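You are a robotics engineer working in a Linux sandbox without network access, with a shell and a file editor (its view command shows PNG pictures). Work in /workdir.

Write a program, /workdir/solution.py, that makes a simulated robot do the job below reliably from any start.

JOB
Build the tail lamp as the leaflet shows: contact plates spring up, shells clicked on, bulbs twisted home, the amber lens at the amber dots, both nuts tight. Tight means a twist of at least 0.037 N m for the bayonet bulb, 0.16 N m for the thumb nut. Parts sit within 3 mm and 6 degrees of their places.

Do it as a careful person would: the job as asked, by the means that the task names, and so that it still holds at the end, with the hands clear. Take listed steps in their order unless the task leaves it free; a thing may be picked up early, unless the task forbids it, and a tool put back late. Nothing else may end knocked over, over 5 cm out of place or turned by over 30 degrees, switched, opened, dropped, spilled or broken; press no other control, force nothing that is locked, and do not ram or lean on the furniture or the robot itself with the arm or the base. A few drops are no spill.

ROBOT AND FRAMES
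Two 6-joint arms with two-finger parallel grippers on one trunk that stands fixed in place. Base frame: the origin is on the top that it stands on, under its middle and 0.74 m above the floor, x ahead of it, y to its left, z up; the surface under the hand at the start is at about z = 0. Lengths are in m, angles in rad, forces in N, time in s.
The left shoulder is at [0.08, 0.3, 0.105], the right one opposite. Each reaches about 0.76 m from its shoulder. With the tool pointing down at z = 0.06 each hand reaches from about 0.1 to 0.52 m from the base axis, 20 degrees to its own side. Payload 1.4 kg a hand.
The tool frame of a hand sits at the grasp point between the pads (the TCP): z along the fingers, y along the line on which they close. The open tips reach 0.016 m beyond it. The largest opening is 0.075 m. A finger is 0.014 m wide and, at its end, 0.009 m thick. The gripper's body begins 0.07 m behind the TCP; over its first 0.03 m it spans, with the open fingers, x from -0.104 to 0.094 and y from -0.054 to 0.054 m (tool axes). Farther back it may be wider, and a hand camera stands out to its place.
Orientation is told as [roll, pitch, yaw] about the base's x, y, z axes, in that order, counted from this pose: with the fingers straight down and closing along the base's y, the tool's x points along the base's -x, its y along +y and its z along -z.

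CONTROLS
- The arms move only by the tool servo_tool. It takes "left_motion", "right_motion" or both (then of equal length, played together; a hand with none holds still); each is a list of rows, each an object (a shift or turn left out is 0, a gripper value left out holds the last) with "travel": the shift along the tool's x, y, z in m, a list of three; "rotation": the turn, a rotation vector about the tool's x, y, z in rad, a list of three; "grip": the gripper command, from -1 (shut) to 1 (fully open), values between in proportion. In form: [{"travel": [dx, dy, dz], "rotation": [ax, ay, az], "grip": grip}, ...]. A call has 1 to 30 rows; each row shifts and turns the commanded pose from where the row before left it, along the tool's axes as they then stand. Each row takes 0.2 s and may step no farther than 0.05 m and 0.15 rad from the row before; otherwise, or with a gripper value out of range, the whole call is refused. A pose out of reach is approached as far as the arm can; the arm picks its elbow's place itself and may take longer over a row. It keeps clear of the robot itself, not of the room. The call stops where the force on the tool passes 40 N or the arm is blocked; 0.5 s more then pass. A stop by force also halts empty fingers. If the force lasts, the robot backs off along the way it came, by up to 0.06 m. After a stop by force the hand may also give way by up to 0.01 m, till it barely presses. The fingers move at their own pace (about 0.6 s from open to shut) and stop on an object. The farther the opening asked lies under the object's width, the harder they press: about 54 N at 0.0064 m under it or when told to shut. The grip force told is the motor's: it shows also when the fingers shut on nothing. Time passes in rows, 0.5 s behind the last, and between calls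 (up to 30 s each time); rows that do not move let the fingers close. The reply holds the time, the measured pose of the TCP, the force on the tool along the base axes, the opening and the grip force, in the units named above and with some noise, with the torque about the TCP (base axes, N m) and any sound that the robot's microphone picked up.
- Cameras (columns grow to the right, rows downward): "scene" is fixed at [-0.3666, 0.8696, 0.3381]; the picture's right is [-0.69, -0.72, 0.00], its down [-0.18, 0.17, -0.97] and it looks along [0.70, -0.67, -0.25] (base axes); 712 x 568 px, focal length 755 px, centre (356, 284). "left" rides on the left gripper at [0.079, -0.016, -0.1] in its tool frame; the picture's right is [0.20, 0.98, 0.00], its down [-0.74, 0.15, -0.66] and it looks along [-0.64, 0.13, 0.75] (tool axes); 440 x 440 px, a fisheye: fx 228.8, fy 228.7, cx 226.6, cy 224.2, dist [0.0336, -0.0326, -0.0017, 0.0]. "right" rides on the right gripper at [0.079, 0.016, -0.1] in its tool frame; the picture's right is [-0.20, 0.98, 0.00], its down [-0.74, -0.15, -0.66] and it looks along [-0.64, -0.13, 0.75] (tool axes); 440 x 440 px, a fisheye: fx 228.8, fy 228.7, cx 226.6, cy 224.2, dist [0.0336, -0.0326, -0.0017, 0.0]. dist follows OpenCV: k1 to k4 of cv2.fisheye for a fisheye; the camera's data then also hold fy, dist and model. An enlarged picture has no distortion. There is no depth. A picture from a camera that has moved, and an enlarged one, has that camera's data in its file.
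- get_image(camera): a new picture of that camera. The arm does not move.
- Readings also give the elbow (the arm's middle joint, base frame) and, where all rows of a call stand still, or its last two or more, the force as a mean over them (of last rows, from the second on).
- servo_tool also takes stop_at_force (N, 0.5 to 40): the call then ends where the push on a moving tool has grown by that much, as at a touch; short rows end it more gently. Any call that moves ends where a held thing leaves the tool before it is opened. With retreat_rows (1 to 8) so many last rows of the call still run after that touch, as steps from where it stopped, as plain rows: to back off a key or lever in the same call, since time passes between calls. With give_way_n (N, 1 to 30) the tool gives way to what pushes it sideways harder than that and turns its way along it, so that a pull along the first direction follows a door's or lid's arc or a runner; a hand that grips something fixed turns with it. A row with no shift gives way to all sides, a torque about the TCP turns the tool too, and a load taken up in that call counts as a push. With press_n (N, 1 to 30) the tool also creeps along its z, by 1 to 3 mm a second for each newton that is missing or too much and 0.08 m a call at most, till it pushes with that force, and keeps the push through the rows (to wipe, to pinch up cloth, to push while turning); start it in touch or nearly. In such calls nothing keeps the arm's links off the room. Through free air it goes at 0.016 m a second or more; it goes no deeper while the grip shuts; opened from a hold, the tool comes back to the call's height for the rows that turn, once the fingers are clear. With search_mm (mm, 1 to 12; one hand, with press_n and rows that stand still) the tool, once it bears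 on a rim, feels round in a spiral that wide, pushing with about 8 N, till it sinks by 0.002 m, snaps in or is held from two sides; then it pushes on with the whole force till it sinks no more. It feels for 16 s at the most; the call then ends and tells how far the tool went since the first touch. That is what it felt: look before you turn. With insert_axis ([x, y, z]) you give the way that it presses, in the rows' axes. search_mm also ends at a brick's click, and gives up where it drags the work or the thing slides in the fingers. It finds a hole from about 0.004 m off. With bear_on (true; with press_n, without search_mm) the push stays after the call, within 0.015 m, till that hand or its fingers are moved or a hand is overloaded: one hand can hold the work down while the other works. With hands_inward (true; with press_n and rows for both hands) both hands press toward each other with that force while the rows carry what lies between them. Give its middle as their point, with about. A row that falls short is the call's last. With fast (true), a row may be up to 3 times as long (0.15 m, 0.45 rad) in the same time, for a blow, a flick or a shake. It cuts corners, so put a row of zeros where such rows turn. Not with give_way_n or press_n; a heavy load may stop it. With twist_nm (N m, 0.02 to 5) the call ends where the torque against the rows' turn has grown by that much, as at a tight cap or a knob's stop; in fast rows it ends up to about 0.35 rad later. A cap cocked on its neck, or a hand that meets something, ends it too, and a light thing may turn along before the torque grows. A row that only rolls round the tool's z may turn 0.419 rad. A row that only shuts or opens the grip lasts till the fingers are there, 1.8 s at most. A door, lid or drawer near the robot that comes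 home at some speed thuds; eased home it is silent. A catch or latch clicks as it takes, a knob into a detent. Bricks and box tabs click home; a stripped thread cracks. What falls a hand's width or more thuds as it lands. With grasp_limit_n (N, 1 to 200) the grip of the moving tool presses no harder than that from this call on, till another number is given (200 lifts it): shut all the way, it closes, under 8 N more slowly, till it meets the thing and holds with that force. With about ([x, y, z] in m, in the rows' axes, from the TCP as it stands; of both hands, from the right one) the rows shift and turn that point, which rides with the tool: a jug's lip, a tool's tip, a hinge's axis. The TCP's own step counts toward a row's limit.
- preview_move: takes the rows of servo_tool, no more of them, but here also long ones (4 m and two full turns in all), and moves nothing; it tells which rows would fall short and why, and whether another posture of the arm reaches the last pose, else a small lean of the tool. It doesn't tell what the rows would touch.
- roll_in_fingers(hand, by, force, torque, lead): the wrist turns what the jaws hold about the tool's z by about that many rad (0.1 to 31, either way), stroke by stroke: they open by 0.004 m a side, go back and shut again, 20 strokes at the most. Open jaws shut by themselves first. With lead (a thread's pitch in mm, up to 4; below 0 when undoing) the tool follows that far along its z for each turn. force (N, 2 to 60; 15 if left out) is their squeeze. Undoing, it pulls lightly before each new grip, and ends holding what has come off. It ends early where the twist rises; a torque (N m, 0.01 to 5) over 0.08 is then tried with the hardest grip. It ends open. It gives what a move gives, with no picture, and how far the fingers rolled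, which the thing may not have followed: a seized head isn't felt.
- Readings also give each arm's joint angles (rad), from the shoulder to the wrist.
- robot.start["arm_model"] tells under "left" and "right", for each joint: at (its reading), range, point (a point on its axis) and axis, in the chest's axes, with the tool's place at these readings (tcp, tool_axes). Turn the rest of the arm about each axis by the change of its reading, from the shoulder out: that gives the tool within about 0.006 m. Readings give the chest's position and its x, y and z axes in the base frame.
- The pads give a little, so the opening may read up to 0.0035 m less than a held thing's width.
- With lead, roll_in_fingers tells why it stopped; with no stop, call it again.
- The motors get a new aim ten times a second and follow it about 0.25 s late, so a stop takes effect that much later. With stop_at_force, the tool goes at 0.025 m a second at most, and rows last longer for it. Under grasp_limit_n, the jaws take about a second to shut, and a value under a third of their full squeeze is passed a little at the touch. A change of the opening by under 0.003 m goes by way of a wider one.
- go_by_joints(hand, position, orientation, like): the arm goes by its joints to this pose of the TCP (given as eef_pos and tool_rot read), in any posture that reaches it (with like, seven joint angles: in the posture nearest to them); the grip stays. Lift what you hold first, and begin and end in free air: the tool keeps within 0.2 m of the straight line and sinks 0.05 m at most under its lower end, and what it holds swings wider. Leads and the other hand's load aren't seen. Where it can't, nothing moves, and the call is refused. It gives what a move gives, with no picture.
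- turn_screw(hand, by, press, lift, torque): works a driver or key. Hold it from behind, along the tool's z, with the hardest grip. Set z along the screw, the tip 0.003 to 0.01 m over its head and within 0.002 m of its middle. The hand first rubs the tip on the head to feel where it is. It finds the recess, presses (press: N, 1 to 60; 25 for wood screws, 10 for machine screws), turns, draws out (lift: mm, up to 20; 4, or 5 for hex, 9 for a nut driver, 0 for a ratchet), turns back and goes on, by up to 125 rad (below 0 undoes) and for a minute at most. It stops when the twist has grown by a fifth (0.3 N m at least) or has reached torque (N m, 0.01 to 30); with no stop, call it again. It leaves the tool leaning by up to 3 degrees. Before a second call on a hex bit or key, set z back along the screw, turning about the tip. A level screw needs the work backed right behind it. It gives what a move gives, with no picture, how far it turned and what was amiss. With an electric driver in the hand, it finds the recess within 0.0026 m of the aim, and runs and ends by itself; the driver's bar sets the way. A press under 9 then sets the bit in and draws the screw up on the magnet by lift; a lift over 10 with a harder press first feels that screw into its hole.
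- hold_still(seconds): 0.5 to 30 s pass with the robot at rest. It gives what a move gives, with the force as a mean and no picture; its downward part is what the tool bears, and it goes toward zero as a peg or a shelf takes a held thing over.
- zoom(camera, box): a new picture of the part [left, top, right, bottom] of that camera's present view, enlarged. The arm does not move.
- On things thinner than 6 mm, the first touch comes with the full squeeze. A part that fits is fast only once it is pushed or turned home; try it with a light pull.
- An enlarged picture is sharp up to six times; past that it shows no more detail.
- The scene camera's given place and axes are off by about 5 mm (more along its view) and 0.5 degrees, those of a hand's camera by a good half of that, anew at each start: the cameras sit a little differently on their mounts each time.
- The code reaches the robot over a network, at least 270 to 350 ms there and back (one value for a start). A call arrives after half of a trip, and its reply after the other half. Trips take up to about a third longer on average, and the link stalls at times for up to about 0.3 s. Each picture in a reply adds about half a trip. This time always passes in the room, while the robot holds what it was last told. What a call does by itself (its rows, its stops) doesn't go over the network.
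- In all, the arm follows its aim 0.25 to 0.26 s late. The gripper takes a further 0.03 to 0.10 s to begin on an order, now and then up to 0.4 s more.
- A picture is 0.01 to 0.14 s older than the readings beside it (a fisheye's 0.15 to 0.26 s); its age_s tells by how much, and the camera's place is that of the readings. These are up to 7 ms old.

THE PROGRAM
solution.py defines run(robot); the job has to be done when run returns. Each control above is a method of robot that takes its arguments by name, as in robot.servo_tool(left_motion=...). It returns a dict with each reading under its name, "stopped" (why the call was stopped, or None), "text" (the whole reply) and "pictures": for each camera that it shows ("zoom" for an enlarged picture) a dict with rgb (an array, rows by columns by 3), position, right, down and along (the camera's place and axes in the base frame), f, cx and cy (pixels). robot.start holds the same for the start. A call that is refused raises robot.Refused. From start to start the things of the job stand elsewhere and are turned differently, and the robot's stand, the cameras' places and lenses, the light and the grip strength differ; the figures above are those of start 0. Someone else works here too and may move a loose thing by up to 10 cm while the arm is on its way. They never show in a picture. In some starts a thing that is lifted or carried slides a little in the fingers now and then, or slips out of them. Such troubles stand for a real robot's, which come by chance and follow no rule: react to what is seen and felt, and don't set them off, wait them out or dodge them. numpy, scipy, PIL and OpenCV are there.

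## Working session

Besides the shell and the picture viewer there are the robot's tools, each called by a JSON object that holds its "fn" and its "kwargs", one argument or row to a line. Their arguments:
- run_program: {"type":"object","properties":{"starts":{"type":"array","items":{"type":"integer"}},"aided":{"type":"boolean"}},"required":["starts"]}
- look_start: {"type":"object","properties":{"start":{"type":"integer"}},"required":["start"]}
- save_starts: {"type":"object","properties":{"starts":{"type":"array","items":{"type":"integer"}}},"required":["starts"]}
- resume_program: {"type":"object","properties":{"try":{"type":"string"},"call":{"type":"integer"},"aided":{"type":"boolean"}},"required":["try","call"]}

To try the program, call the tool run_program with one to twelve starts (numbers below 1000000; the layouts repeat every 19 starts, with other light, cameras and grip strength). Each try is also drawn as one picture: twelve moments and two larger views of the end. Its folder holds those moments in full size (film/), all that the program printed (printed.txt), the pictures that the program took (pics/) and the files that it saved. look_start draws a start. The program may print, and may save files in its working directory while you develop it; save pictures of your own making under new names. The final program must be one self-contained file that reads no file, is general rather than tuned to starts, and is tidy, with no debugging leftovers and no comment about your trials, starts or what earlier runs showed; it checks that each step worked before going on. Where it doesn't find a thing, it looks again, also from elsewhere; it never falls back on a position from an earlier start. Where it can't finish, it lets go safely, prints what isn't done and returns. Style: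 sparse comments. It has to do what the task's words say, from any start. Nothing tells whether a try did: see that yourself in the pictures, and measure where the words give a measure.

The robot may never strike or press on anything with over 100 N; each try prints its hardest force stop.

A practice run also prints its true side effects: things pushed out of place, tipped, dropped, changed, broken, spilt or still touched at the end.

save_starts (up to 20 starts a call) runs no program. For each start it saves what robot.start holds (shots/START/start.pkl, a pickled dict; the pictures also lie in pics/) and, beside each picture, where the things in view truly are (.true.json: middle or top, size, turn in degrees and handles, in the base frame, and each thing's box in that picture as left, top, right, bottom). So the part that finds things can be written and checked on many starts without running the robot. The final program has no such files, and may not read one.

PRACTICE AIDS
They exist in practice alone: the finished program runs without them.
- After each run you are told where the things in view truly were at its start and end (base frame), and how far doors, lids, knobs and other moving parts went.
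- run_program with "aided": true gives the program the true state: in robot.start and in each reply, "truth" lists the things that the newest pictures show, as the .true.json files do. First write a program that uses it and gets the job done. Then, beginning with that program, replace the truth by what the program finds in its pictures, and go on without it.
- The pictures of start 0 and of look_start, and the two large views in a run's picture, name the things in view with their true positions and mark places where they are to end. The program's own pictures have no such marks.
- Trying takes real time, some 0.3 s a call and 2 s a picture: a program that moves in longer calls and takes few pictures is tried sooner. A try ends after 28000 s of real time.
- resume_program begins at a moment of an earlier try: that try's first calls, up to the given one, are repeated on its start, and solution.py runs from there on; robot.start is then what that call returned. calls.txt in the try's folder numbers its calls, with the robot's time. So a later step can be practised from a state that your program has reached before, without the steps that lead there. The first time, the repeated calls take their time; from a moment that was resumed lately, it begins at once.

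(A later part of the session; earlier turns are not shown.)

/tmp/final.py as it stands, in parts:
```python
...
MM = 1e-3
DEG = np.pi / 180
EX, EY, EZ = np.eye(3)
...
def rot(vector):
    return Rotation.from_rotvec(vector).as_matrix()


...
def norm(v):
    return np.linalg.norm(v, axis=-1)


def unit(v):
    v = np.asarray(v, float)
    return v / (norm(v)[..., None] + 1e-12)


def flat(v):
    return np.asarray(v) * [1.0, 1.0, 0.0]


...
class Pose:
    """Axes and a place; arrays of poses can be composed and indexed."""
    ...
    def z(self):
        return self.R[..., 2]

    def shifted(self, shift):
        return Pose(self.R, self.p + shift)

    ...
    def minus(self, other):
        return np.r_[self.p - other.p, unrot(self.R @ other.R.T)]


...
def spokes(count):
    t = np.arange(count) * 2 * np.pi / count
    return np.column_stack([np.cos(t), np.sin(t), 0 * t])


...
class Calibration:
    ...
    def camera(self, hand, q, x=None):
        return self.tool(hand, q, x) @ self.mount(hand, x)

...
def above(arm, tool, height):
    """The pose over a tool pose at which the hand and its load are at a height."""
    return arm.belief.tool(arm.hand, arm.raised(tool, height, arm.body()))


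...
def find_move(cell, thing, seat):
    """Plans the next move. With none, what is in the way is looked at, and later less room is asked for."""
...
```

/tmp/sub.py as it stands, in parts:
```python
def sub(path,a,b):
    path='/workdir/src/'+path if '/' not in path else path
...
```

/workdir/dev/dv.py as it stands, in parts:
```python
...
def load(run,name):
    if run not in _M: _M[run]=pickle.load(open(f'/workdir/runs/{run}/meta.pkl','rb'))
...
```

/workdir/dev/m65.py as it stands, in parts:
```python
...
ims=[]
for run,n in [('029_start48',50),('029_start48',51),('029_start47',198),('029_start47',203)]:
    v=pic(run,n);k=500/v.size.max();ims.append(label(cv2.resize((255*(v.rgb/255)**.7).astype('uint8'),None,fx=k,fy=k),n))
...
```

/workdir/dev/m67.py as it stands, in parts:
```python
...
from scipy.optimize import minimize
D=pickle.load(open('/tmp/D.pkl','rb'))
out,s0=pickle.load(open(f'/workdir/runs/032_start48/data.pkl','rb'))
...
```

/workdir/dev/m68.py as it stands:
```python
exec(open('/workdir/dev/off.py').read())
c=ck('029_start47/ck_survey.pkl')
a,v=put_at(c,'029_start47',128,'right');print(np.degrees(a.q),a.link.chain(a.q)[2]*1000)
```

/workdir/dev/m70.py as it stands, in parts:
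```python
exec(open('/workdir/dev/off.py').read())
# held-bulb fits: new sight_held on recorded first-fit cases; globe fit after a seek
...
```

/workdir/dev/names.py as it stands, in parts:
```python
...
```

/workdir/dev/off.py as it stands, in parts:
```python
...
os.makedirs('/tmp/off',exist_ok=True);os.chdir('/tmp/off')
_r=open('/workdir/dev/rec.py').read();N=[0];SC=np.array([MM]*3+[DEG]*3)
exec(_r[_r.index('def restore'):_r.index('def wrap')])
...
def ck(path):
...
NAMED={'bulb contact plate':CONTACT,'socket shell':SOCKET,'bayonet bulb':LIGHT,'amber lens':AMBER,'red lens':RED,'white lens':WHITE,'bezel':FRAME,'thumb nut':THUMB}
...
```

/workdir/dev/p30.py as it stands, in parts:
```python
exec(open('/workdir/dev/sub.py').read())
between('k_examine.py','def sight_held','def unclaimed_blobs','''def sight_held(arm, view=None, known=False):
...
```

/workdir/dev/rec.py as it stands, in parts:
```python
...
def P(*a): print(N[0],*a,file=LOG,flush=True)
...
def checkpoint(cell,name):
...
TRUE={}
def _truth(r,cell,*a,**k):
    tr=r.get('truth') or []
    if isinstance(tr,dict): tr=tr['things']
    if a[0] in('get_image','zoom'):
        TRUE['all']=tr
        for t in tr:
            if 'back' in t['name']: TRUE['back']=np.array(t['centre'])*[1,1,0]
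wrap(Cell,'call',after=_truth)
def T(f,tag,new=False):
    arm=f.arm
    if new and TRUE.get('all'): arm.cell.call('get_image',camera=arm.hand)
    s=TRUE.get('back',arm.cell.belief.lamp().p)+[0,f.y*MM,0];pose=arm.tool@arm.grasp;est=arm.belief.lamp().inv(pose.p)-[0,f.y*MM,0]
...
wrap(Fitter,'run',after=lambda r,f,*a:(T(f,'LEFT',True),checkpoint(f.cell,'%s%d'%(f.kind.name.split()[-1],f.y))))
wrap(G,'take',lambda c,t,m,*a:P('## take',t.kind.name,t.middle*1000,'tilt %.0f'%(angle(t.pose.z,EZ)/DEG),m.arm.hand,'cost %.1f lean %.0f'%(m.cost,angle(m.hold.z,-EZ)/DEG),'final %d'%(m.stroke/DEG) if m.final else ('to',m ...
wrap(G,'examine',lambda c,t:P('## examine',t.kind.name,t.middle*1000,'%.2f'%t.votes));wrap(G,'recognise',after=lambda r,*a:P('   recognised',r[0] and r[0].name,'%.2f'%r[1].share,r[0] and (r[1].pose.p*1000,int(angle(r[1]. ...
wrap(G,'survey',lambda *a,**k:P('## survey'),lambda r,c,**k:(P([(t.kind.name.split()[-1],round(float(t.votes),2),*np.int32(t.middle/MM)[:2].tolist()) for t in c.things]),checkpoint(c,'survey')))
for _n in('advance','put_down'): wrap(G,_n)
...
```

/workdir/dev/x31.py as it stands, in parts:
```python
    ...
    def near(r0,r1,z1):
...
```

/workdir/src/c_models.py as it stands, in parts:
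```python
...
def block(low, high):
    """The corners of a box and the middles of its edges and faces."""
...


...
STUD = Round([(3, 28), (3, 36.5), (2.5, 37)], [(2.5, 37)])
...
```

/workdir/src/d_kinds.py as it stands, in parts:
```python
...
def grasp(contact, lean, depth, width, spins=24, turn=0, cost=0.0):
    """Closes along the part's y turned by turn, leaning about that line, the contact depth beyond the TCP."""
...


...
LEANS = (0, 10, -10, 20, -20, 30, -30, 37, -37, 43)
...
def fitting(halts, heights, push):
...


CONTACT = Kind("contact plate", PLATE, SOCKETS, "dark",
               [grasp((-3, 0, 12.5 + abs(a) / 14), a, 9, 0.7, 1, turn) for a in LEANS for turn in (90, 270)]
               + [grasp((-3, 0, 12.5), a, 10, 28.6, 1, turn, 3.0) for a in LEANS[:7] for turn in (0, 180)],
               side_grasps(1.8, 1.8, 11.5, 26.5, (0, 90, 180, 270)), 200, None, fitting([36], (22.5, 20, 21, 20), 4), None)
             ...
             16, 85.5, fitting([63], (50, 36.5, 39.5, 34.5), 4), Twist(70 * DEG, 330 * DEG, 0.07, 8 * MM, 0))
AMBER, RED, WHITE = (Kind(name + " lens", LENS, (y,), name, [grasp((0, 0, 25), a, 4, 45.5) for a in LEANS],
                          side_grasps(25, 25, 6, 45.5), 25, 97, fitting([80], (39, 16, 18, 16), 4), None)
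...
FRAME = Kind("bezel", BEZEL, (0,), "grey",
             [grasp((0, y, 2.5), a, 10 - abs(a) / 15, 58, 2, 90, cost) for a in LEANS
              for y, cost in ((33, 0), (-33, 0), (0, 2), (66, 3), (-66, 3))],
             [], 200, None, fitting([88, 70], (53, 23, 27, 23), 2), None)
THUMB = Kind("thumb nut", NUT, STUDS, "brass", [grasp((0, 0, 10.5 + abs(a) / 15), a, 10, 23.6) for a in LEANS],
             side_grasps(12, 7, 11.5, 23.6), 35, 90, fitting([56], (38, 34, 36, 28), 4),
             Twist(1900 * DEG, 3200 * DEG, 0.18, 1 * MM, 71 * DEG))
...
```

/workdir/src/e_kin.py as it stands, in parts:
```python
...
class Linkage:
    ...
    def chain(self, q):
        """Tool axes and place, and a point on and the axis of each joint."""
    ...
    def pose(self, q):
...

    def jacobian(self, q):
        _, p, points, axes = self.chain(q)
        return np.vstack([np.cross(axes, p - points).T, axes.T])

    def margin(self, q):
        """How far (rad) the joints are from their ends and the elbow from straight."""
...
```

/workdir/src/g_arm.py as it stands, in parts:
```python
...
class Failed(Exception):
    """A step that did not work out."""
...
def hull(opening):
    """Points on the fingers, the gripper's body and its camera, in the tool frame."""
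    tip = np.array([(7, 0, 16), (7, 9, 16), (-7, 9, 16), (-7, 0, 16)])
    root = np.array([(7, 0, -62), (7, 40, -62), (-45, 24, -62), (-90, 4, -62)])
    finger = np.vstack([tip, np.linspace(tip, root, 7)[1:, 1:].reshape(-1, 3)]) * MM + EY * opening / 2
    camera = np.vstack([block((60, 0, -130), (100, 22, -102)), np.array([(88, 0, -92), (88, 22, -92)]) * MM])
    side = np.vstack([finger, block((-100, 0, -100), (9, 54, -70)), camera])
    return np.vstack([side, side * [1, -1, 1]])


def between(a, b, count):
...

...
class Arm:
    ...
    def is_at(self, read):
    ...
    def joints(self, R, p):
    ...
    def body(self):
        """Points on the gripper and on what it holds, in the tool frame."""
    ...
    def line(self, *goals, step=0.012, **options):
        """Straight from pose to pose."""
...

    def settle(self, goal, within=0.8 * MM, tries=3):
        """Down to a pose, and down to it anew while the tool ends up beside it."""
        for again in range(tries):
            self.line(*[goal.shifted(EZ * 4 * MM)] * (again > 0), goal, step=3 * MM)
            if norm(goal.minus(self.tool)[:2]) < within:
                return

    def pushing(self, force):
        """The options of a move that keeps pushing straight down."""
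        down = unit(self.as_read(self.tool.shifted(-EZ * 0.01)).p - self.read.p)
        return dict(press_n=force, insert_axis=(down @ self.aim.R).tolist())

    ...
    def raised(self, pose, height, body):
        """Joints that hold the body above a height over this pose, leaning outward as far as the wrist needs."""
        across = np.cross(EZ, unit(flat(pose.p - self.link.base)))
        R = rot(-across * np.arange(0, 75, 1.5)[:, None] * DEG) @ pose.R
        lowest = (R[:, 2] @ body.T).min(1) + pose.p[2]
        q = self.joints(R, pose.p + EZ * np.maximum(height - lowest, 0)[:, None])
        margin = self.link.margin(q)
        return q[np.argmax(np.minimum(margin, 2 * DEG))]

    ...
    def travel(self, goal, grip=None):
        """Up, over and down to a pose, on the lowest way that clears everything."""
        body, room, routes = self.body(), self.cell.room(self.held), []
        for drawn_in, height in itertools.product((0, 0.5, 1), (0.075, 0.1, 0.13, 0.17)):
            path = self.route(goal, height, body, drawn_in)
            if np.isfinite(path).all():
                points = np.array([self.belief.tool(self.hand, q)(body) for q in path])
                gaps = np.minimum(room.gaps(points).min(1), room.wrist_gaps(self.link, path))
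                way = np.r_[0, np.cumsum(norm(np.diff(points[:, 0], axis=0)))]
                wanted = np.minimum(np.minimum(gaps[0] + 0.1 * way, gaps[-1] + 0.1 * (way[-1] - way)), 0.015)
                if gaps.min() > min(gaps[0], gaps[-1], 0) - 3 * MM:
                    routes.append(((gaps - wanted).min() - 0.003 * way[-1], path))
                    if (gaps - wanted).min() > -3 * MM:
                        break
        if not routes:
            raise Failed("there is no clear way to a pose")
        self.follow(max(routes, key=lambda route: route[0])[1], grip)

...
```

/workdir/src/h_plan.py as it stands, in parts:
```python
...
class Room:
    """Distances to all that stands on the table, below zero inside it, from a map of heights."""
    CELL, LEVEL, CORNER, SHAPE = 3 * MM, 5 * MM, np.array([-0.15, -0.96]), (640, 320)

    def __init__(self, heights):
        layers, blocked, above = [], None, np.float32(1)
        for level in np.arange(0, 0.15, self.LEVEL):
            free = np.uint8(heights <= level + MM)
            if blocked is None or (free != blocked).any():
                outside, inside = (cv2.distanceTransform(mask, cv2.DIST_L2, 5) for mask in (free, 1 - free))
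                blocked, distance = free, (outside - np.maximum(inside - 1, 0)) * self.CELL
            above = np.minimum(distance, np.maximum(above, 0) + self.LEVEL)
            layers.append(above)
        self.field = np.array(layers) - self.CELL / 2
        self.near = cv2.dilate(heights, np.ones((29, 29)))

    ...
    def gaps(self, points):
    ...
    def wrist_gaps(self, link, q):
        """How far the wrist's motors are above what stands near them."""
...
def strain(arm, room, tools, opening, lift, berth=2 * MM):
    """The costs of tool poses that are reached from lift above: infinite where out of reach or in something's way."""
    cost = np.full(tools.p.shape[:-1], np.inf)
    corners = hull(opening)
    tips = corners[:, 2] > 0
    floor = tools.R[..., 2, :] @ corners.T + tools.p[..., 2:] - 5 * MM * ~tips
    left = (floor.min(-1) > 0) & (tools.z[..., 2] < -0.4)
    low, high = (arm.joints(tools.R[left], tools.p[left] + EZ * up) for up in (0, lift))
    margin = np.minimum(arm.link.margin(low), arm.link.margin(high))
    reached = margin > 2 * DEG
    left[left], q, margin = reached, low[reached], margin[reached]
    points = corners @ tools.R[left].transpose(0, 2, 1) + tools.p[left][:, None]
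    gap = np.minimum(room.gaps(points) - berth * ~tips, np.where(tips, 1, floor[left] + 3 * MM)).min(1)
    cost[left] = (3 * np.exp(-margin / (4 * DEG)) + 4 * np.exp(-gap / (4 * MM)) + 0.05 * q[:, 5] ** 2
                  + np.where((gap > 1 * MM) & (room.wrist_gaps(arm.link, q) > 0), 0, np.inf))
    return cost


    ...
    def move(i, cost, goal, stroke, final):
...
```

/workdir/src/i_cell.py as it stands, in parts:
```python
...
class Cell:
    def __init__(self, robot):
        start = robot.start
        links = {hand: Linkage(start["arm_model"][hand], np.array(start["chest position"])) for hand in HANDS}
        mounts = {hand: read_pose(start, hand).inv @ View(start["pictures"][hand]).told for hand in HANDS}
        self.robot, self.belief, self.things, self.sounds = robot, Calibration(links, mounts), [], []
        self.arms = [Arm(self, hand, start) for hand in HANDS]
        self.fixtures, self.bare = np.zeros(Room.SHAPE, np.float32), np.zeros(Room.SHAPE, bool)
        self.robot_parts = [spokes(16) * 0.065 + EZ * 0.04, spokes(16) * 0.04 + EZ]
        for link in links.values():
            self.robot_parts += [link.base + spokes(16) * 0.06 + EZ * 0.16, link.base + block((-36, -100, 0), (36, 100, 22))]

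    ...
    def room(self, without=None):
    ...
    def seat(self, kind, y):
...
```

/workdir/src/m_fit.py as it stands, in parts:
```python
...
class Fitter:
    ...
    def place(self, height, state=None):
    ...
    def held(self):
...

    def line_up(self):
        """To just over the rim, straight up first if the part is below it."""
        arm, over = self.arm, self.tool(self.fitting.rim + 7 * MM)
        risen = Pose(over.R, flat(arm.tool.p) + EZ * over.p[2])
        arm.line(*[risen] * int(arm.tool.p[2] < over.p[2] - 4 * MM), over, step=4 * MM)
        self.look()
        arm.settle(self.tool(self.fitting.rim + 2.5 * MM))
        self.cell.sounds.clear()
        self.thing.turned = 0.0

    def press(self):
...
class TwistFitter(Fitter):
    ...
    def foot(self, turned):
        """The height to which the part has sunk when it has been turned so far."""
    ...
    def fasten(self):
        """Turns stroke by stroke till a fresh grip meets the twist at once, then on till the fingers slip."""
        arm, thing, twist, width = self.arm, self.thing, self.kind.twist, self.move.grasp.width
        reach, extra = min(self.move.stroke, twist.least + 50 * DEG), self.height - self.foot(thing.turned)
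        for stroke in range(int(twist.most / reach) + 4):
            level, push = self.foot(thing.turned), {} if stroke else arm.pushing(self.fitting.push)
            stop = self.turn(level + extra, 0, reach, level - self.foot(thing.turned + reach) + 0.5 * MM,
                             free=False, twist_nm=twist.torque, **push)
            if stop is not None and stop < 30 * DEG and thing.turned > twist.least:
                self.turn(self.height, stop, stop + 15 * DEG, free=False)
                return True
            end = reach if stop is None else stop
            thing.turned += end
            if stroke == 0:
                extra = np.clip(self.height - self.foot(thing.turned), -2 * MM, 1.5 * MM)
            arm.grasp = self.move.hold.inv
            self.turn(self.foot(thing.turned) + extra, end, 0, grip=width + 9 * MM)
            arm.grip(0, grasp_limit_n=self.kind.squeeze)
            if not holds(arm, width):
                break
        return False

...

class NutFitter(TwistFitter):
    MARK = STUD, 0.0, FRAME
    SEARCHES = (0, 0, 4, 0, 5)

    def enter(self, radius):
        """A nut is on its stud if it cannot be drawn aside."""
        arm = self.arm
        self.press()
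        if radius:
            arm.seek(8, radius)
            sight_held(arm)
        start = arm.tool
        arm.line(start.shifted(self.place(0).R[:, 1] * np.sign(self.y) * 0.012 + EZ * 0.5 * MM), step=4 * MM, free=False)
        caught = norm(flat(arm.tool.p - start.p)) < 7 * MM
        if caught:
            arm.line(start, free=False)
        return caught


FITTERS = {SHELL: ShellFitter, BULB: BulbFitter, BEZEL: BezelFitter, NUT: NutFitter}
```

View /tmp/a.png

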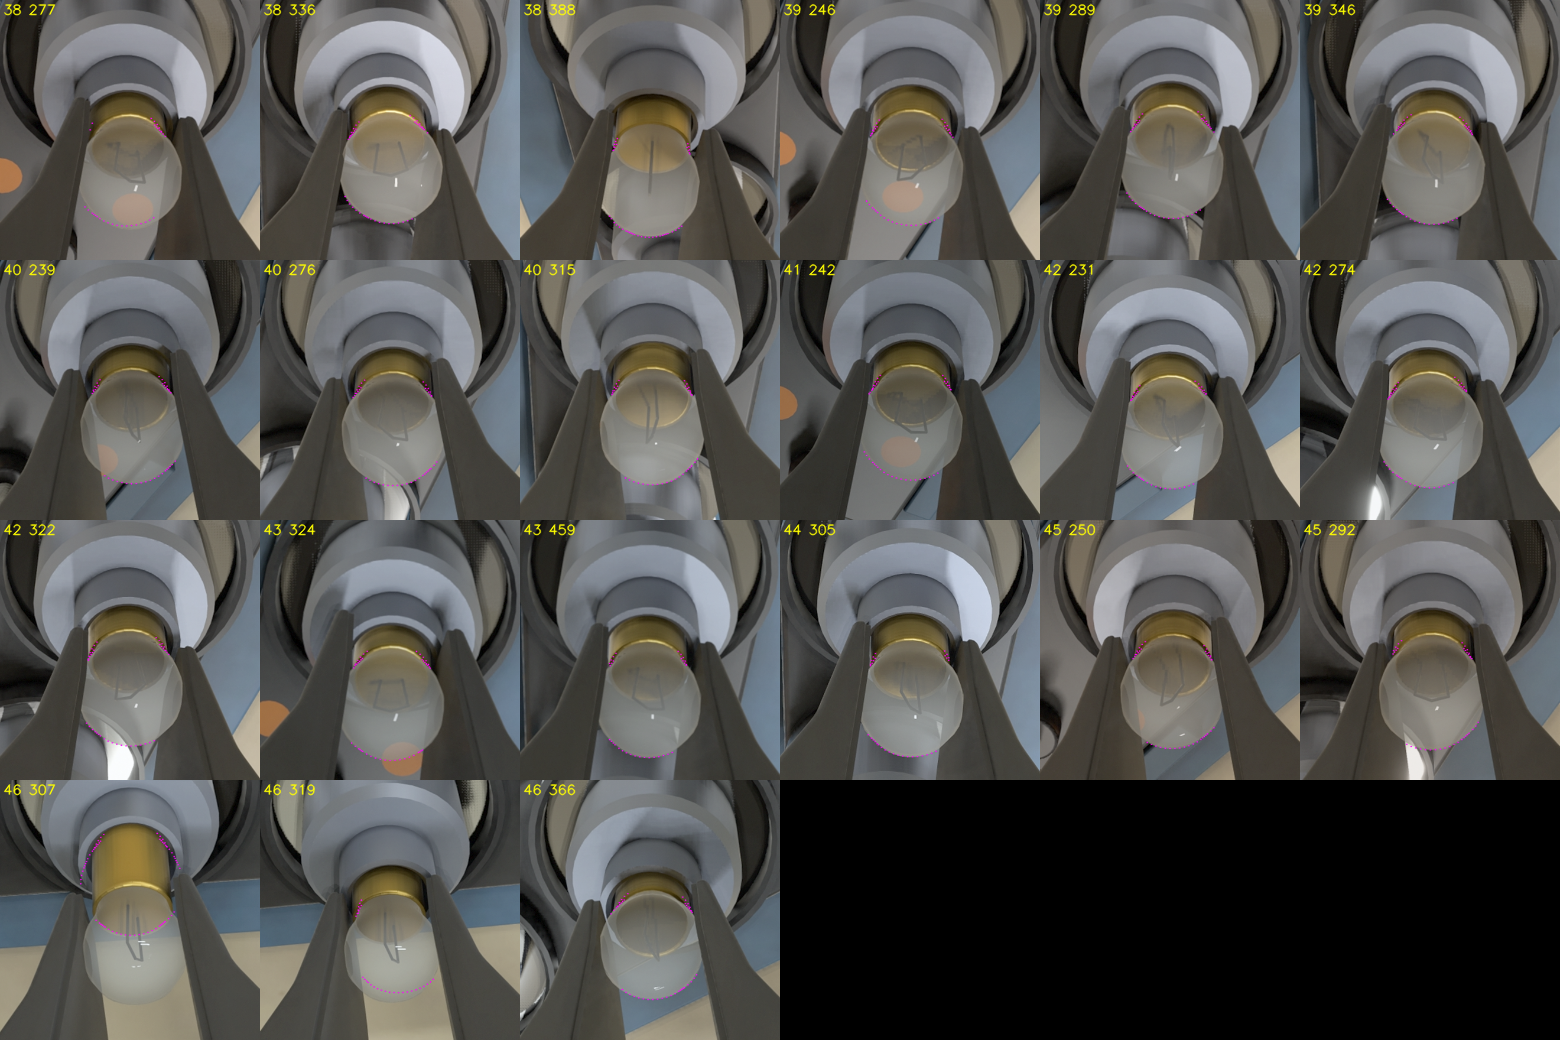

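```bash
cd /workdir; cp old/src_029/c_models.py src/c_models.py; cat > dev/p31.py <<'E'
exec(open('/workdir/dev/sub.py').read())
# hull, self gaps
sub('g_arm.py','''    side = np.vstack([finger, block((-100, 0, -100), (9, 54, -70)), camera])
''','''    rim = np.vstack([np.linspace((-100, 6, 0), (-100, 54, 0), 5), np.linspace((-100, 54, 0), (9, 54, 0), 9)[1:], (9, 27, 0)])
    side = np.vstack([finger, (rim - EZ * 70) * MM, (rim[::2] - EZ * 100) * MM, camera])
''')
sub('e_kin.py','''    def jacobian(self, q):
        _, p, points, axes = self.chain(q)
        return np.vstack([np.cross(axes, p - points).T, axes.T])
''','''    def elbow_room(self, q, opening):
        """How far balls round the camera, the gripper and its slides are from the arm's own shoulder and upper arm."""
        R, tip, points, axes = self.chain(q)
        balls = np.array([(81, -21 * np.sign(self.base[1]), -106, 25), (-32, 0, -123, 52)]
                         + [ball for k in (-1, 1) for ball in ((-63, k * 17, -59, 53), (4, k * (26 + opening / 2 / MM), -57, 9))]) * MM
        centres = balls[:, :3] @ np.swapaxes(R, -1, -2) + (tip - points[..., 1, :])[..., None, :]
        upper = unit(points[..., 2:3, :] - points[..., 1:2, :])
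        along = upper * np.maximum((centres * upper).sum(-1, keepdims=True), 0) - np.cross(axes[..., 1:2, :], upper) * 14 * MM
        return (np.minimum(norm(centres) - 44 * MM, norm(centres - along) - 42 * MM) - balls[:, 3]).min(-1)
''')
sub('i_cell.py','''link.base + spokes(16) * 0.06 + EZ * 0.16, link.base + block((-36, -100, 0), (36, 100, 22))''','''link.base + spokes(16) * 0.045 + EZ * 0.13, link.base + block((-42, -106, 0), (42, 106, 28))''')
sub('h_plan.py','''        self.field = np.array(layers) - self.CELL / 2
''','''        tall = cv2.distanceTransform(np.uint8(heights < 0.133), cv2.DIST_L2, 5) * self.CELL
        self.field = np.minimum(np.array(layers) - self.CELL / 2, tall / 3)
''')
sub('h_plan.py','''    """Distances to all that stands on the table, below zero inside it, from a map of heights."""''','''    """Distances to all that stands on the table, below zero inside it, from a map of heights.
    Tall things are mapped least exactly, so distances to them count a third."""''')
sub('h_plan.py','''    left = (floor.min(-1) > 0) & (tools.z[..., 2] < -0.4)
''','''    left = (floor.min(-1) > 0) & (tools.z[..., 2] < -0.4) & (norm(flat(tools.p) - arm.link.base * [1, -1, 1]) > 0.2)
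''')
sub('h_plan.py','''    left[left], q, margin = reached, low[reached], margin[reached]
''','''    left[left], q, margin = reached, low[reached], margin[reached]
    own = np.minimum(arm.link.elbow_room(q, opening), arm.link.elbow_room(high[reached], opening))
''')
sub('h_plan.py','''np.where(tips, 1, floor[left] + 3 * MM)).min(1)
''','''np.where(tips, own[:, None], floor[left] + 3 * MM)).min(1)
''')
sub('g_arm.py','''        """Joints that hold the body above a height over this pose, leaning outward as far as the wrist needs."""
        across = np.cross(EZ, unit(flat(pose.p - self.link.base)))
        R = rot(-across * np.arange(0, 75, 1.5)[:, None] * DEG) @ pose.R
        lowest = (R[:, 2] @ body.T).min(1) + pose.p[2]
        q = self.joints(R, pose.p + EZ * np.maximum(height - lowest, 0)[:, None])
''','''        """Joints that hold the body above a height over this pose, leaning outward as far as the wrist needs,
        and drawn away from the shoulder if it is near."""
        out = flat(pose.p - self.link.base)
        R = rot(np.cross(unit(out), EZ) * np.arange(0, 75, 1.5)[:, None] * DEG) @ pose.R
        rise = np.maximum(height - (R[:, 2] @ body.T).min(1) - pose.p[2], 0)[:, None]
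        away = np.maximum(np.minimum(1.5 * np.minimum(rise, height - 0.04), 0.17 - norm(out)), 0)
        q = self.joints(R, pose.p + EZ * rise + unit(out) * away)
''')
sub('g_arm.py','''                gaps = np.minimum(room.gaps(points).min(1), room.wrist_gaps(self.link, path))
''','''                gaps = np.min([room.gaps(points).min(1), room.wrist_gaps(self.link, path),
                               self.link.elbow_room(path, max(grip or 0, self.opening))], 0)
''')
between('g_arm.py','    def settle','    def pushing','''    def settle(self, goal):
        """Down to a pose, and down to it anew while the tool ends up beside it."""
        for within in (0.8 * MM, 0.8 * MM, 4 * MM):
            self.line(goal.shifted(EZ * 4 * MM), goal, step=3 * MM)
            if norm(goal.minus(self.tool)[:2]) < within:
                return
        raise Failed(f"the {self.hand} hand did not get where it was sent")

''')
# grasps
sub('d_kinds.py','''a, 9, 0.7, 1, turn) for a in LEANS for turn in (90, 270)]''','''a, 9, 0.7, 1, turn) for a in (*LEANS, -43, -51) for turn in (90, 270)]''')
sub('d_kinds.py','''[grasp((0, 0, 25), a, 4, 45.5) for a in LEANS]''','''[grasp((0, 0, 25 + abs(a) / 10), a, 4, 45.5) for a in LEANS]''')
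sub('d_kinds.py','''fitting([56], (38, 34, 36, 28), 4)''','''fitting([56], (37.5, 34, 35.3, 28), 4)''')
# twisting
sub('m_fit.py','''        reach, extra = min(self.move.stroke, twist.least + 50 * DEG), self.height - self.foot(thing.turned)
''','''        reach = min(self.move.stroke, twist.least + 50 * DEG)
        extra = np.clip(self.height - self.foot(thing.turned), -2 * MM, 1.5 * MM)
        arm.grasp = arm.tool.inv @ self.place(self.foot(thing.turned) + extra) @ self.spin
''')
between('m_fit.py','class NutFitter','FITTERS =','''class NutFitter(TwistFitter):
    """The nut is first set on the stud's tip beside its hole, which tells how far it is from the camera.
    Then it is set down at spots round the stud's middle till it sinks below the tip."""
    MARK = STUD, 0.0, FRAME
    SEARCHES = (1.4, 2.4)

    def line_up(self, aside=5 * MM):
        arm = self.arm
        super().line_up(aside)
        self.press()
        sight = arm.belief.camera(arm.hand, arm.q).p - self.held.p
        rise = np.clip(STUD.height - 0.5 * MM - self.height, -2 * MM, 5 * MM)
        arm.grasp = arm.tool.inv @ self.held.shifted(sight * rise / sight[2])

    def enter(self, radius):
        for offset in np.vstack([np.zeros(3), spokes(7)[np.arange(7) * 3 % 7] * radius * MM]):
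            if self.height > self.fitting.inside:
                self.arm.settle(self.tool(self.fitting.rim + 2 * MM).shifted(offset))
            self.press()
            if self.height < self.fitting.inside:
                return True
        return False


''')
sub('m_fit.py','''    def line_up(self):
        """To just''','''    def line_up(self, aside=0.0):
        """To just''')
sub('m_fit.py','''        arm.settle(self.tool(self.fitting.rim + 2.5 * MM))
''','''        arm.settle(self.tool(self.fitting.rim + 2.5 * MM) @ Pose(p=EY * aside))
''')
sub('/workdir/dev/rec.py','''        for t in tr:
            if 'back' in t['name']: TRUE['back']=np.array(t['centre'])*[1,1,0]
''','''        for t in tr:
            if 'back' in t['name']: TRUE['back']=np.array(t['centre'])*[1,1,0]
            if t['name'] not in NAMED and 'centre' in t and sum(u['name']==t['name'] for u in tr)==1:
                was=TRUE.setdefault(t['name'],t)
                if norm(np.array(was['centre'])-t['centre'])>.004 or abs(was.get('yaw',0)-t.get('yaw',0))>3: P('>> MOVED',t['name'],was['centre'],t['centre'],was.get('yaw'),t.get('yaw'));TRUE[t['name']]=t
''')
sub('/workdir/dev/rec.py','''lambda r,c,**k:(P([''','''lambda r,c,**k:(checkpoint(c,'first') if k else 0,P([''')
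E
python3 dev/p31.py; cat > dev/m71.py <<'E'
exec(open('/workdir/dev/off.py').read())
import time
D=pickle.load(open('/tmp/D.pkl','rb'))
c=ck('029_start48/ck_plate0.pkl');L=c.arms[0].link
A=[d for st in D for d in D[st] if d[0]=='left'];q=np.array([d[1] for d in A]);bad=np.array([d[2] for d in A]);g=L.elbow_room(q,.075)
print('ok but g<0',((g<0)&~bad).sum(),'bad g>0',((g>0)&bad).sum(),'bad',bad.sum())
O=lambda M:Rotation.from_matrix(M).as_matrix()
for run,name,pose in(('029_start48','ck_plate0',Pose(O([[0.416, 0.909, -0.0], [-0.909, 0.416, 0.0], [0.0, 0.0, 1.0]]),[.133,.267,.010])),('029_start47','ck_survey',Pose(O([[0.922, -0.384, -0.046], [0.364, 0.819, 0.443], [-0.132, -0.425, 0.895]]),[.1294,.178,.0057]))):
  for d in([0,0,0],[.008,.005,0],[-.008,-.004,-.003],[-.008,.008,0]):
    c=ck(f'{run}/{name}.pkl');t=min((t for t in c.things if t.kind is CONTACT),key=lambda t:norm(t.middle-pose.p));t.pose=pose.shifted(np.array(d));t.sure=True;t.tried=[];t.setbacks=0
    c.belief.x[3:]=0
    for a in c.arms: a.is_at(a.link.pose(np.radians([20*np.sign(a.link.base[1]),-10,99,90,0,0])));a.aim=a.read;a.held=None;a.opening=.075
    t0=time.time()
    try: m=find_move(c,t,c.seat(CONTACT,66))
    except Exception as e: print(run,d,'no',repr(e)[:60]);continue
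    tool=t.pose@m.hold;a=m.arm;qq=a.joints(tool.R,tool.p)
    print(run,d,a.hand,'cost %.1f'%m.cost,m.final,'open %.0f'%(m.opening*1e3),tool.z,np.degrees(qq).round(),'room %.0f'%(a.link.elbow_room(qq,m.opening)*1e3),'%.1fs'%(time.time()-t0))
    try:
        a.travel(above(a,tool,t.top+.015),m.opening);print('   travel ok',a.tool.p*1000,min(a.link.elbow_room(q,m.opening) for h,q in c.robot.trail)*1e3)
    except Failed as e: print('  ',e)
E
python3 dev/m71.py
```

```text
ok but g<0 6 bad g>0 74 bad 685
029_start48 [0, 0, 0] left cost 1.8 True open 23 [-0.45 -0.21 -0.87] [  7.   0. 126.  82.  -9. -16.] room 15 2.9s
   travel ok [135.93 273.42  55.19] 12.164450262087186
029_start48 [0.008, 0.005, 0] left cost 1.8 True open 23 [-0.45 -0.21 -0.87] [  8.   2. 124.  83.  -8. -14.] room 19 2.3s
   travel ok [143.9  278.43  55.23] 20.052040141868414
029_start48 [-0.008, -0.004, -0.003] left cost 3.1 True open 23 [-0.45 -0.21 -0.87] [  6.  -1. 129.  81.  -9. -16.] room 8 2.4s
   travel ok [127.95 269.4   52.16] 3.519861740152223
029_start48 [-0.008, 0.008, 0] left cost 3.4 True open 12 [-0.45 -0.21 -0.87] [ 10.  -1. 128.  83.  -7. -13.] room 7 2.8s
   travel ok [127.87 281.43  55.2 ] 7.221606334554785
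029_start47 [0, 0, 0] left cost 2.4 True open 23 [-0.23  0.23 -0.94] [-59.   3. 117.  79.  -4.  12.] room 15 2.6s
   travel ok [129.48 181.7   62.38] 18.539624464247396
029_start47 [0.008, 0.005, 0] left cost 2.4 True open 23 [-0.23  0.23 -0.94] [-56.   4. 116.  79.  -3.  14.] room 15 2.9s
   travel ok [136.06 185.92  62.45] 18.779366898328558
029_start47 [-0.008, -0.004, -0.003] left cost 2.8 True open 23 [-0.23  0.23 -0.94] [-61.   4. 117.  78.  -5.   9.] room 15 2.6s
   travel ok [121.87 177.88  59.35] 17.955261659388725
029_start47 [-0.008, 0.008, 0] left cost 4.7 True open 23 [-0.23  0.23 -0.94] [-59.   1. 119.  79.  -4.  11.] room 6 2.4s
   travel ok [121.82 189.89  62.33] 11.028656741794846
```

```bash
cd /workdir && cat mk.sh && cat dev/x29.py && ./mk.sh dev/x29.py && python3 dev/names.py solution.py; wc -l src/*.py solution.py; cat dev/rec.py; cat ev.sh; cat lg.sh
```

```text
#!/bin/sh
cd /workdir; cat src/[a-z]_*.py dev/rec.py "$@" > solution.py; python3 -m py_compile solution.py

undefined self in top
undefined ST in run
undefined ST in begin
unused ['begin', 'restore']
unused methods []
unread attributes []
   100 src/a_base.py
   225 src/b_vision.py
   221 src/c_models.py
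    96 src/d_kinds.py
    71 src/e_kin.py
    82 src/f_belief.py
   281 src/g_arm.py
   172 src/h_plan.py
   105 src/i_cell.py
   210 src/j_survey.py
   144 src/k_examine.py
    95 src/l_handle.py
   257 src/m_fit.py
    97 src/n_job.py
  2273 solution.py
  4429 total
# ---- development recorder
import pickle, time, os
from PIL import Image
np.set_printoptions(linewidth=200,suppress=True,precision=1)
LOG=open('log.txt','w');N=[0];CPU=[0];SC=np.array([MM]*3+[DEG]*3)
def P(*a): print(N[0],*a,file=LOG,flush=True)
_call=Cell.call
def _c(self,name,**k):
    CPU[0]=time.process_time()
    try: r=_call(self,name,**k)
    except Failed as e: P('REFUSED',name,e);raise
    N[0]+=1
    if name not in('get_image','zoom'):
        h=k.get('hand') or ('left' if 'left_motion' in k else 'right');a=self.arms[HANDS.index(h)]
        extra=[l for l in r['text'].split('\n') if l and not l.startswith(('left_','right_','t:','chest','left joint','right joint'))]
        opt={x:y for x,y in k.items() if not x.endswith('motion') and x not in('hand','insert_axis')};extra=[l for l in extra if not l.startswith(('stopped','stops so far'))]
        a.torque=np.array(r.get(h+'_ft_torque',[0,0,0]))
        if name=='go_by_joints': P('  sync',h[0],a.tool.p*1000,r['stopped'] or '',extra or '')
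        elif name!='preview_move': P(' ',h[0],len(k.get(h+'_motion',[])),'t%.0f'%r['t'],a.tool.p*1000,'F',np.round(r[h+'_wrist_force']).astype(int),'Tz%.2f'%a.torque[2],'w%.1f'%(a.opening*1000),opt or '',r['stopped'] or '',extra or '')
    elif 'heard' in r['text']: P('  pic',[l for l in r['text'].split('\n') if 'heard' in l])
    return r
Cell.call=_c
def _draw(v,model,pose,text):
    k=440/v.size.max();im=cv2.resize((255*(v.rgb/255)**.7*(1-.3*v.hidden[...,None])).astype('uint8'),None,fx=k,fy=k)
    for u in in_picture(v,model,pose)[1]: cv2.circle(im,tuple(np.round(((u+.5)*k-.5)*16).astype(int).tolist()),8,(255,0,255),-1,cv2.LINE_AA,4)
    cv2.putText(im,text,(3,14),0,.45,(255,255,0),1,cv2.LINE_AA);return im
_locate=locate
def locate(view,model,pose,prior,across,deep=0.,turn=0.):
    f=_locate(view,model,pose,prior,across,deep,turn);name={id(SHELL):'shell',id(LENS):'lens',id(BULB):'bulb',id(NUT):'nut',id(STUD):'stud'}.get(id(model),type(model).__name__)
    P('   fit',name,'%.2f'%f.share,f.count,f.pose.p*1000,'d',f.pose.minus(pose)/SC)
    os.makedirs('fit',exist_ok=True);Image.fromarray(_draw(view,model,f.pose,'%d %s %.2f'%(N[0],name,f.share))).save('fit/%03d_%s.jpg'%(N[0],name),quality=88)
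    pickle.dump((view.pose.R,view.pose.p,f.pose.R,f.pose.p,pose.R,pose.p,np.packbits(view.hidden),prior,across,deep),open('fit/%03d_%s.pkl'%(N[0],name),'wb'))
    return f
NAMED={'bulb contact plate':CONTACT,'socket shell':SOCKET,'bayonet bulb':LIGHT,'amber lens':AMBER,'red lens':RED,'white lens':WHITE,'bezel':FRAME,'thumb nut':THUMB}
def checkpoint(cell,name):
    b=cell.belief;T=lambda p:p and (p.R,p.p)
    d=dict(n=N[0],x=b.x,P=b.P,start=cell.start0,things=[(t.kind.name,T(t.pose),t.seat,t.sure,t.votes,t.tried) for t in cell.things],fix=cell.fixtures,bare=cell.bare,
           arms=[(T(a.aim),T(a.read),a.q,a.opening,a.held and cell.things.index(a.held),T(a.grasp),a.table,a.parked) for a in cell.arms])
    pickle.dump(d,open('ck_%s.pkl'%name,'wb'));P('== checkpoint',name,'cpu %.0f'%CPU[0])
def restore(robot,path):
    d=pickle.load(open('/workdir/runs/'+path,'rb'))
    class R: start=d['start']
    cell=Cell(R);cell.robot=robot;cell.start0=d['start'];cell.belief.x,cell.belief.P=d['x'],d['P'];N[0]=d['n'];cell.fixtures,cell.bare=d['fix'],d['bare'];K={k.name:k for k in KINDS}
    for n,p,*s in d['things']: t=Thing(K[n],Pose(*p));t.seat,t.sure,t.votes,t.tried=s;cell.things.append(t)
    for a,(aim,read,q,o,h,g,a.table,a.parked) in zip(cell.arms,d['arms']):
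        a.aim,a.read,a.q,a.opening=Pose(*aim),Pose(*read),q,o;a.held=None if h is None else cell.things[h];a.grasp=g and Pose(*g)
    return cell
def wrap(owner,name,before=None,after=None):
    d=owner if isinstance(owner,dict) else None;f=d[name] if d else getattr(owner,name)
    def g(*a,**k):
        if before: before(*a,**k)
        try: r=f(*a,**k)
        except Failed as e:
            if not hasattr(e,'told'): e.told=1;P('FAILED in',name,e)
            raise
        if after: after(r,*a,**k)
        return r
    if d: d[name]=g
    else: setattr(owner,name,g)
TRUE={}
def _truth(r,cell,*a,**k):
    tr=r.get('truth') or []
    if isinstance(tr,dict): tr=tr['things']
    if a[0] in('get_image','zoom'):
        TRUE['all']=tr
        for t in tr:
            if 'back' in t['name']: TRUE['back']=np.array(t['centre'])*[1,1,0]
            if t['name'] not in NAMED and 'centre' in t and sum(u['name']==t['name'] for u in tr)==1:
                was=TRUE.setdefault(t['name'],t)
                if norm(np.array(was['centre'])-t['centre'])>.004 or abs(was.get('yaw',0)-t.get('yaw',0))>3: P('>> MOVED',t['name'],was['centre'],t['centre'],was.get('yaw'),t.get('yaw'));TRUE[t['name']]=t
wrap(Cell,'call',after=_truth)
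def T(f,tag,new=False):
    arm=f.arm
    if new and TRUE.get('all'): arm.cell.call('get_image',camera=arm.hand)
    s=TRUE.get('back',arm.cell.belief.lamp().p)+[0,f.y*MM,0];pose=arm.tool@arm.grasp;est=arm.belief.lamp().inv(pose.p)-[0,f.y*MM,0]
    tr=[(*np.round((np.array(t['centre'])-s)*1000).astype(int).tolist()[:2],round(t['foot_top_z'][0]*1000),t['yaw'],t['tilt']) for t in TRUE.get('all',[]) if norm((np.array(t['centre'])-s)[:2])<.025 and NAMED.get(t['name']) is f.kind]
    P('>>',tag,f.kind.name.replace(' ','_'),f.y,arm.hand[0],'est',est*1000,'tilt %.0f'%(angle(pose.z,EZ)/DEG),'true',*(tr[0] if tr else ''),*([(int(round((t['centre'][0]-s[0])*1000)),int(round((t['centre'][1]-s[1])*1000)),round(t['foot_top_z'][0]*1000),t['tilt']) for t in TRUE.get('all',[]) if 'lens' in t['name']] if f.kind is FRAME else []))
def _turn(r,f,h,a,b,*x,**k):
    arm=f.arm
    if b>a:
        P('>> stroke %.0f'%(b/DEG),'stop',None if r is None else round(r/DEG),'Tz %.2f'%arm.torque[2],'off',(arm.tool(arm.grasp.p)-f.place(h).p)*1000)
        f.n=getattr(f,'n',0)+1
        if r is not None or f.n%4==1: T(f,'turned',True)
G=globals()
wrap(Cell,'__init__',after=lambda r,c,robot:setattr(c,'start0',{k:v for k,v in robot.start.items() if k!='truth'}))
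wrap(Fitter,'look',after=lambda r,f:T(f,'look'));wrap(TwistFitter,'turn',after=_turn);wrap(Fitter,'sits_well',after=lambda r,f:P('>> sits',r,f.thing.pose.minus(f.place(f.fitting.rest)@f.spin)/SC))
for _c_ in (Fitter,ShellFitter,BezelFitter,NutFitter): wrap(_c_,'enter',after=lambda r,f,*a:T(f,'entered' if r else 'STUCK',True))
wrap(Fitter,'press',after=lambda r,f:T(f,'pressed',True));wrap(TwistFitter,'fasten',after=lambda r,f:P('>> tight',r))
wrap(Fitter,'run',after=lambda r,f,*a:(T(f,'LEFT',True),checkpoint(f.cell,'%s%d'%(f.kind.name.split()[-1],f.y))))
wrap(G,'take',lambda c,t,m,*a:P('## take',t.kind.name,t.middle*1000,'tilt %.0f'%(angle(t.pose.z,EZ)/DEG),m.arm.hand,'cost %.1f lean %.0f'%(m.cost,angle(m.hold.z,-EZ)/DEG),'final %d'%(m.stroke/DEG) if m.final else ('to',m.goal.p*1000,int(angle(m.goal.z,EZ)/DEG))))
wrap(G,'examine',lambda c,t:P('## examine',t.kind.name,t.middle*1000,'%.2f'%t.votes));wrap(G,'recognise',after=lambda r,*a:P('   recognised',r[0] and r[0].name,'%.2f'%r[1].share,r[0] and (r[1].pose.p*1000,int(angle(r[1].pose.z,EZ)/DEG))))
wrap(G,'survey',lambda *a,**k:P('## survey'),lambda r,c,**k:(checkpoint(c,'first') if k else 0,P([(t.kind.name.split()[-1],round(float(t.votes),2),*np.int32(t.middle/MM)[:2].tolist()) for t in c.things]),checkpoint(c,'survey')))
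for _n in('advance','put_down'): wrap(G,_n)
wrap(Arm,'travel')
wrap(G,'recover',lambda *a:P('## recover'))
wrap(Arm,'settle',after=lambda r,a,g,*x,**k:P('   settled',a.tool.minus(g)/SC,'lead',a.lead/SC))
def which(robot):
    if not os.path.exists('/tmp/cams.pkl'): return -1
    return int(np.argmin(norm(pickle.load(open('/tmp/cams.pkl','rb'))-robot.start['pictures']['scene']['position'])))
class Budget(Exception): pass
CAP=[1200]
def _cap(cell,kind):
    if N[0]>CAP[0]: P('STOPPED budget',kind.name);raise Budget
wrap(G,'work_on',_cap)
_run=run
def run(robot):
    global ST
    ST=which(robot);P('start',ST)
    try: _run(robot)
    except Budget: print('budget')
    P('cpu %.0f'%CPU[0])
def begin(robot):
    global ST
    cell=Cell(robot);ST=which(robot);P('start',ST)
    for arm in cell.arms: arm.sight_fingers(arm.view(robot.start["pictures"][arm.hand]))
    survey(cell,first=True);return cell
#!/bin/sh
# ev.sh RUN FROM TO : events only
W=${W:-170} ./lg.sh $1 $2 $3 | grep -E '>>|##|FAILED|STOPPED|recognised|heard|Error' | grep -vE "${X:->> look|>> LEFT}" | sed -e 's/toolx \[[^]]*\]//'
#!/bin/sh
# lg.sh RUN FROM TO
awk -v a=${2:-0} -v b=${3:-99999} '$1>=a && $1<=b' runs/$1/log.txt | sed -e "s/, 'insert_axis.*]}/}/" -e "s/np.float[0-9]*//g; s/array//g; s/[(),']//g" -e 's/  */ /g' -e 's/\.0 / /g; s/\[ /[/g; s/servo //; s/\. / /g; s/\[stops so far.*//' | cut -c1-${W:-170}
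```

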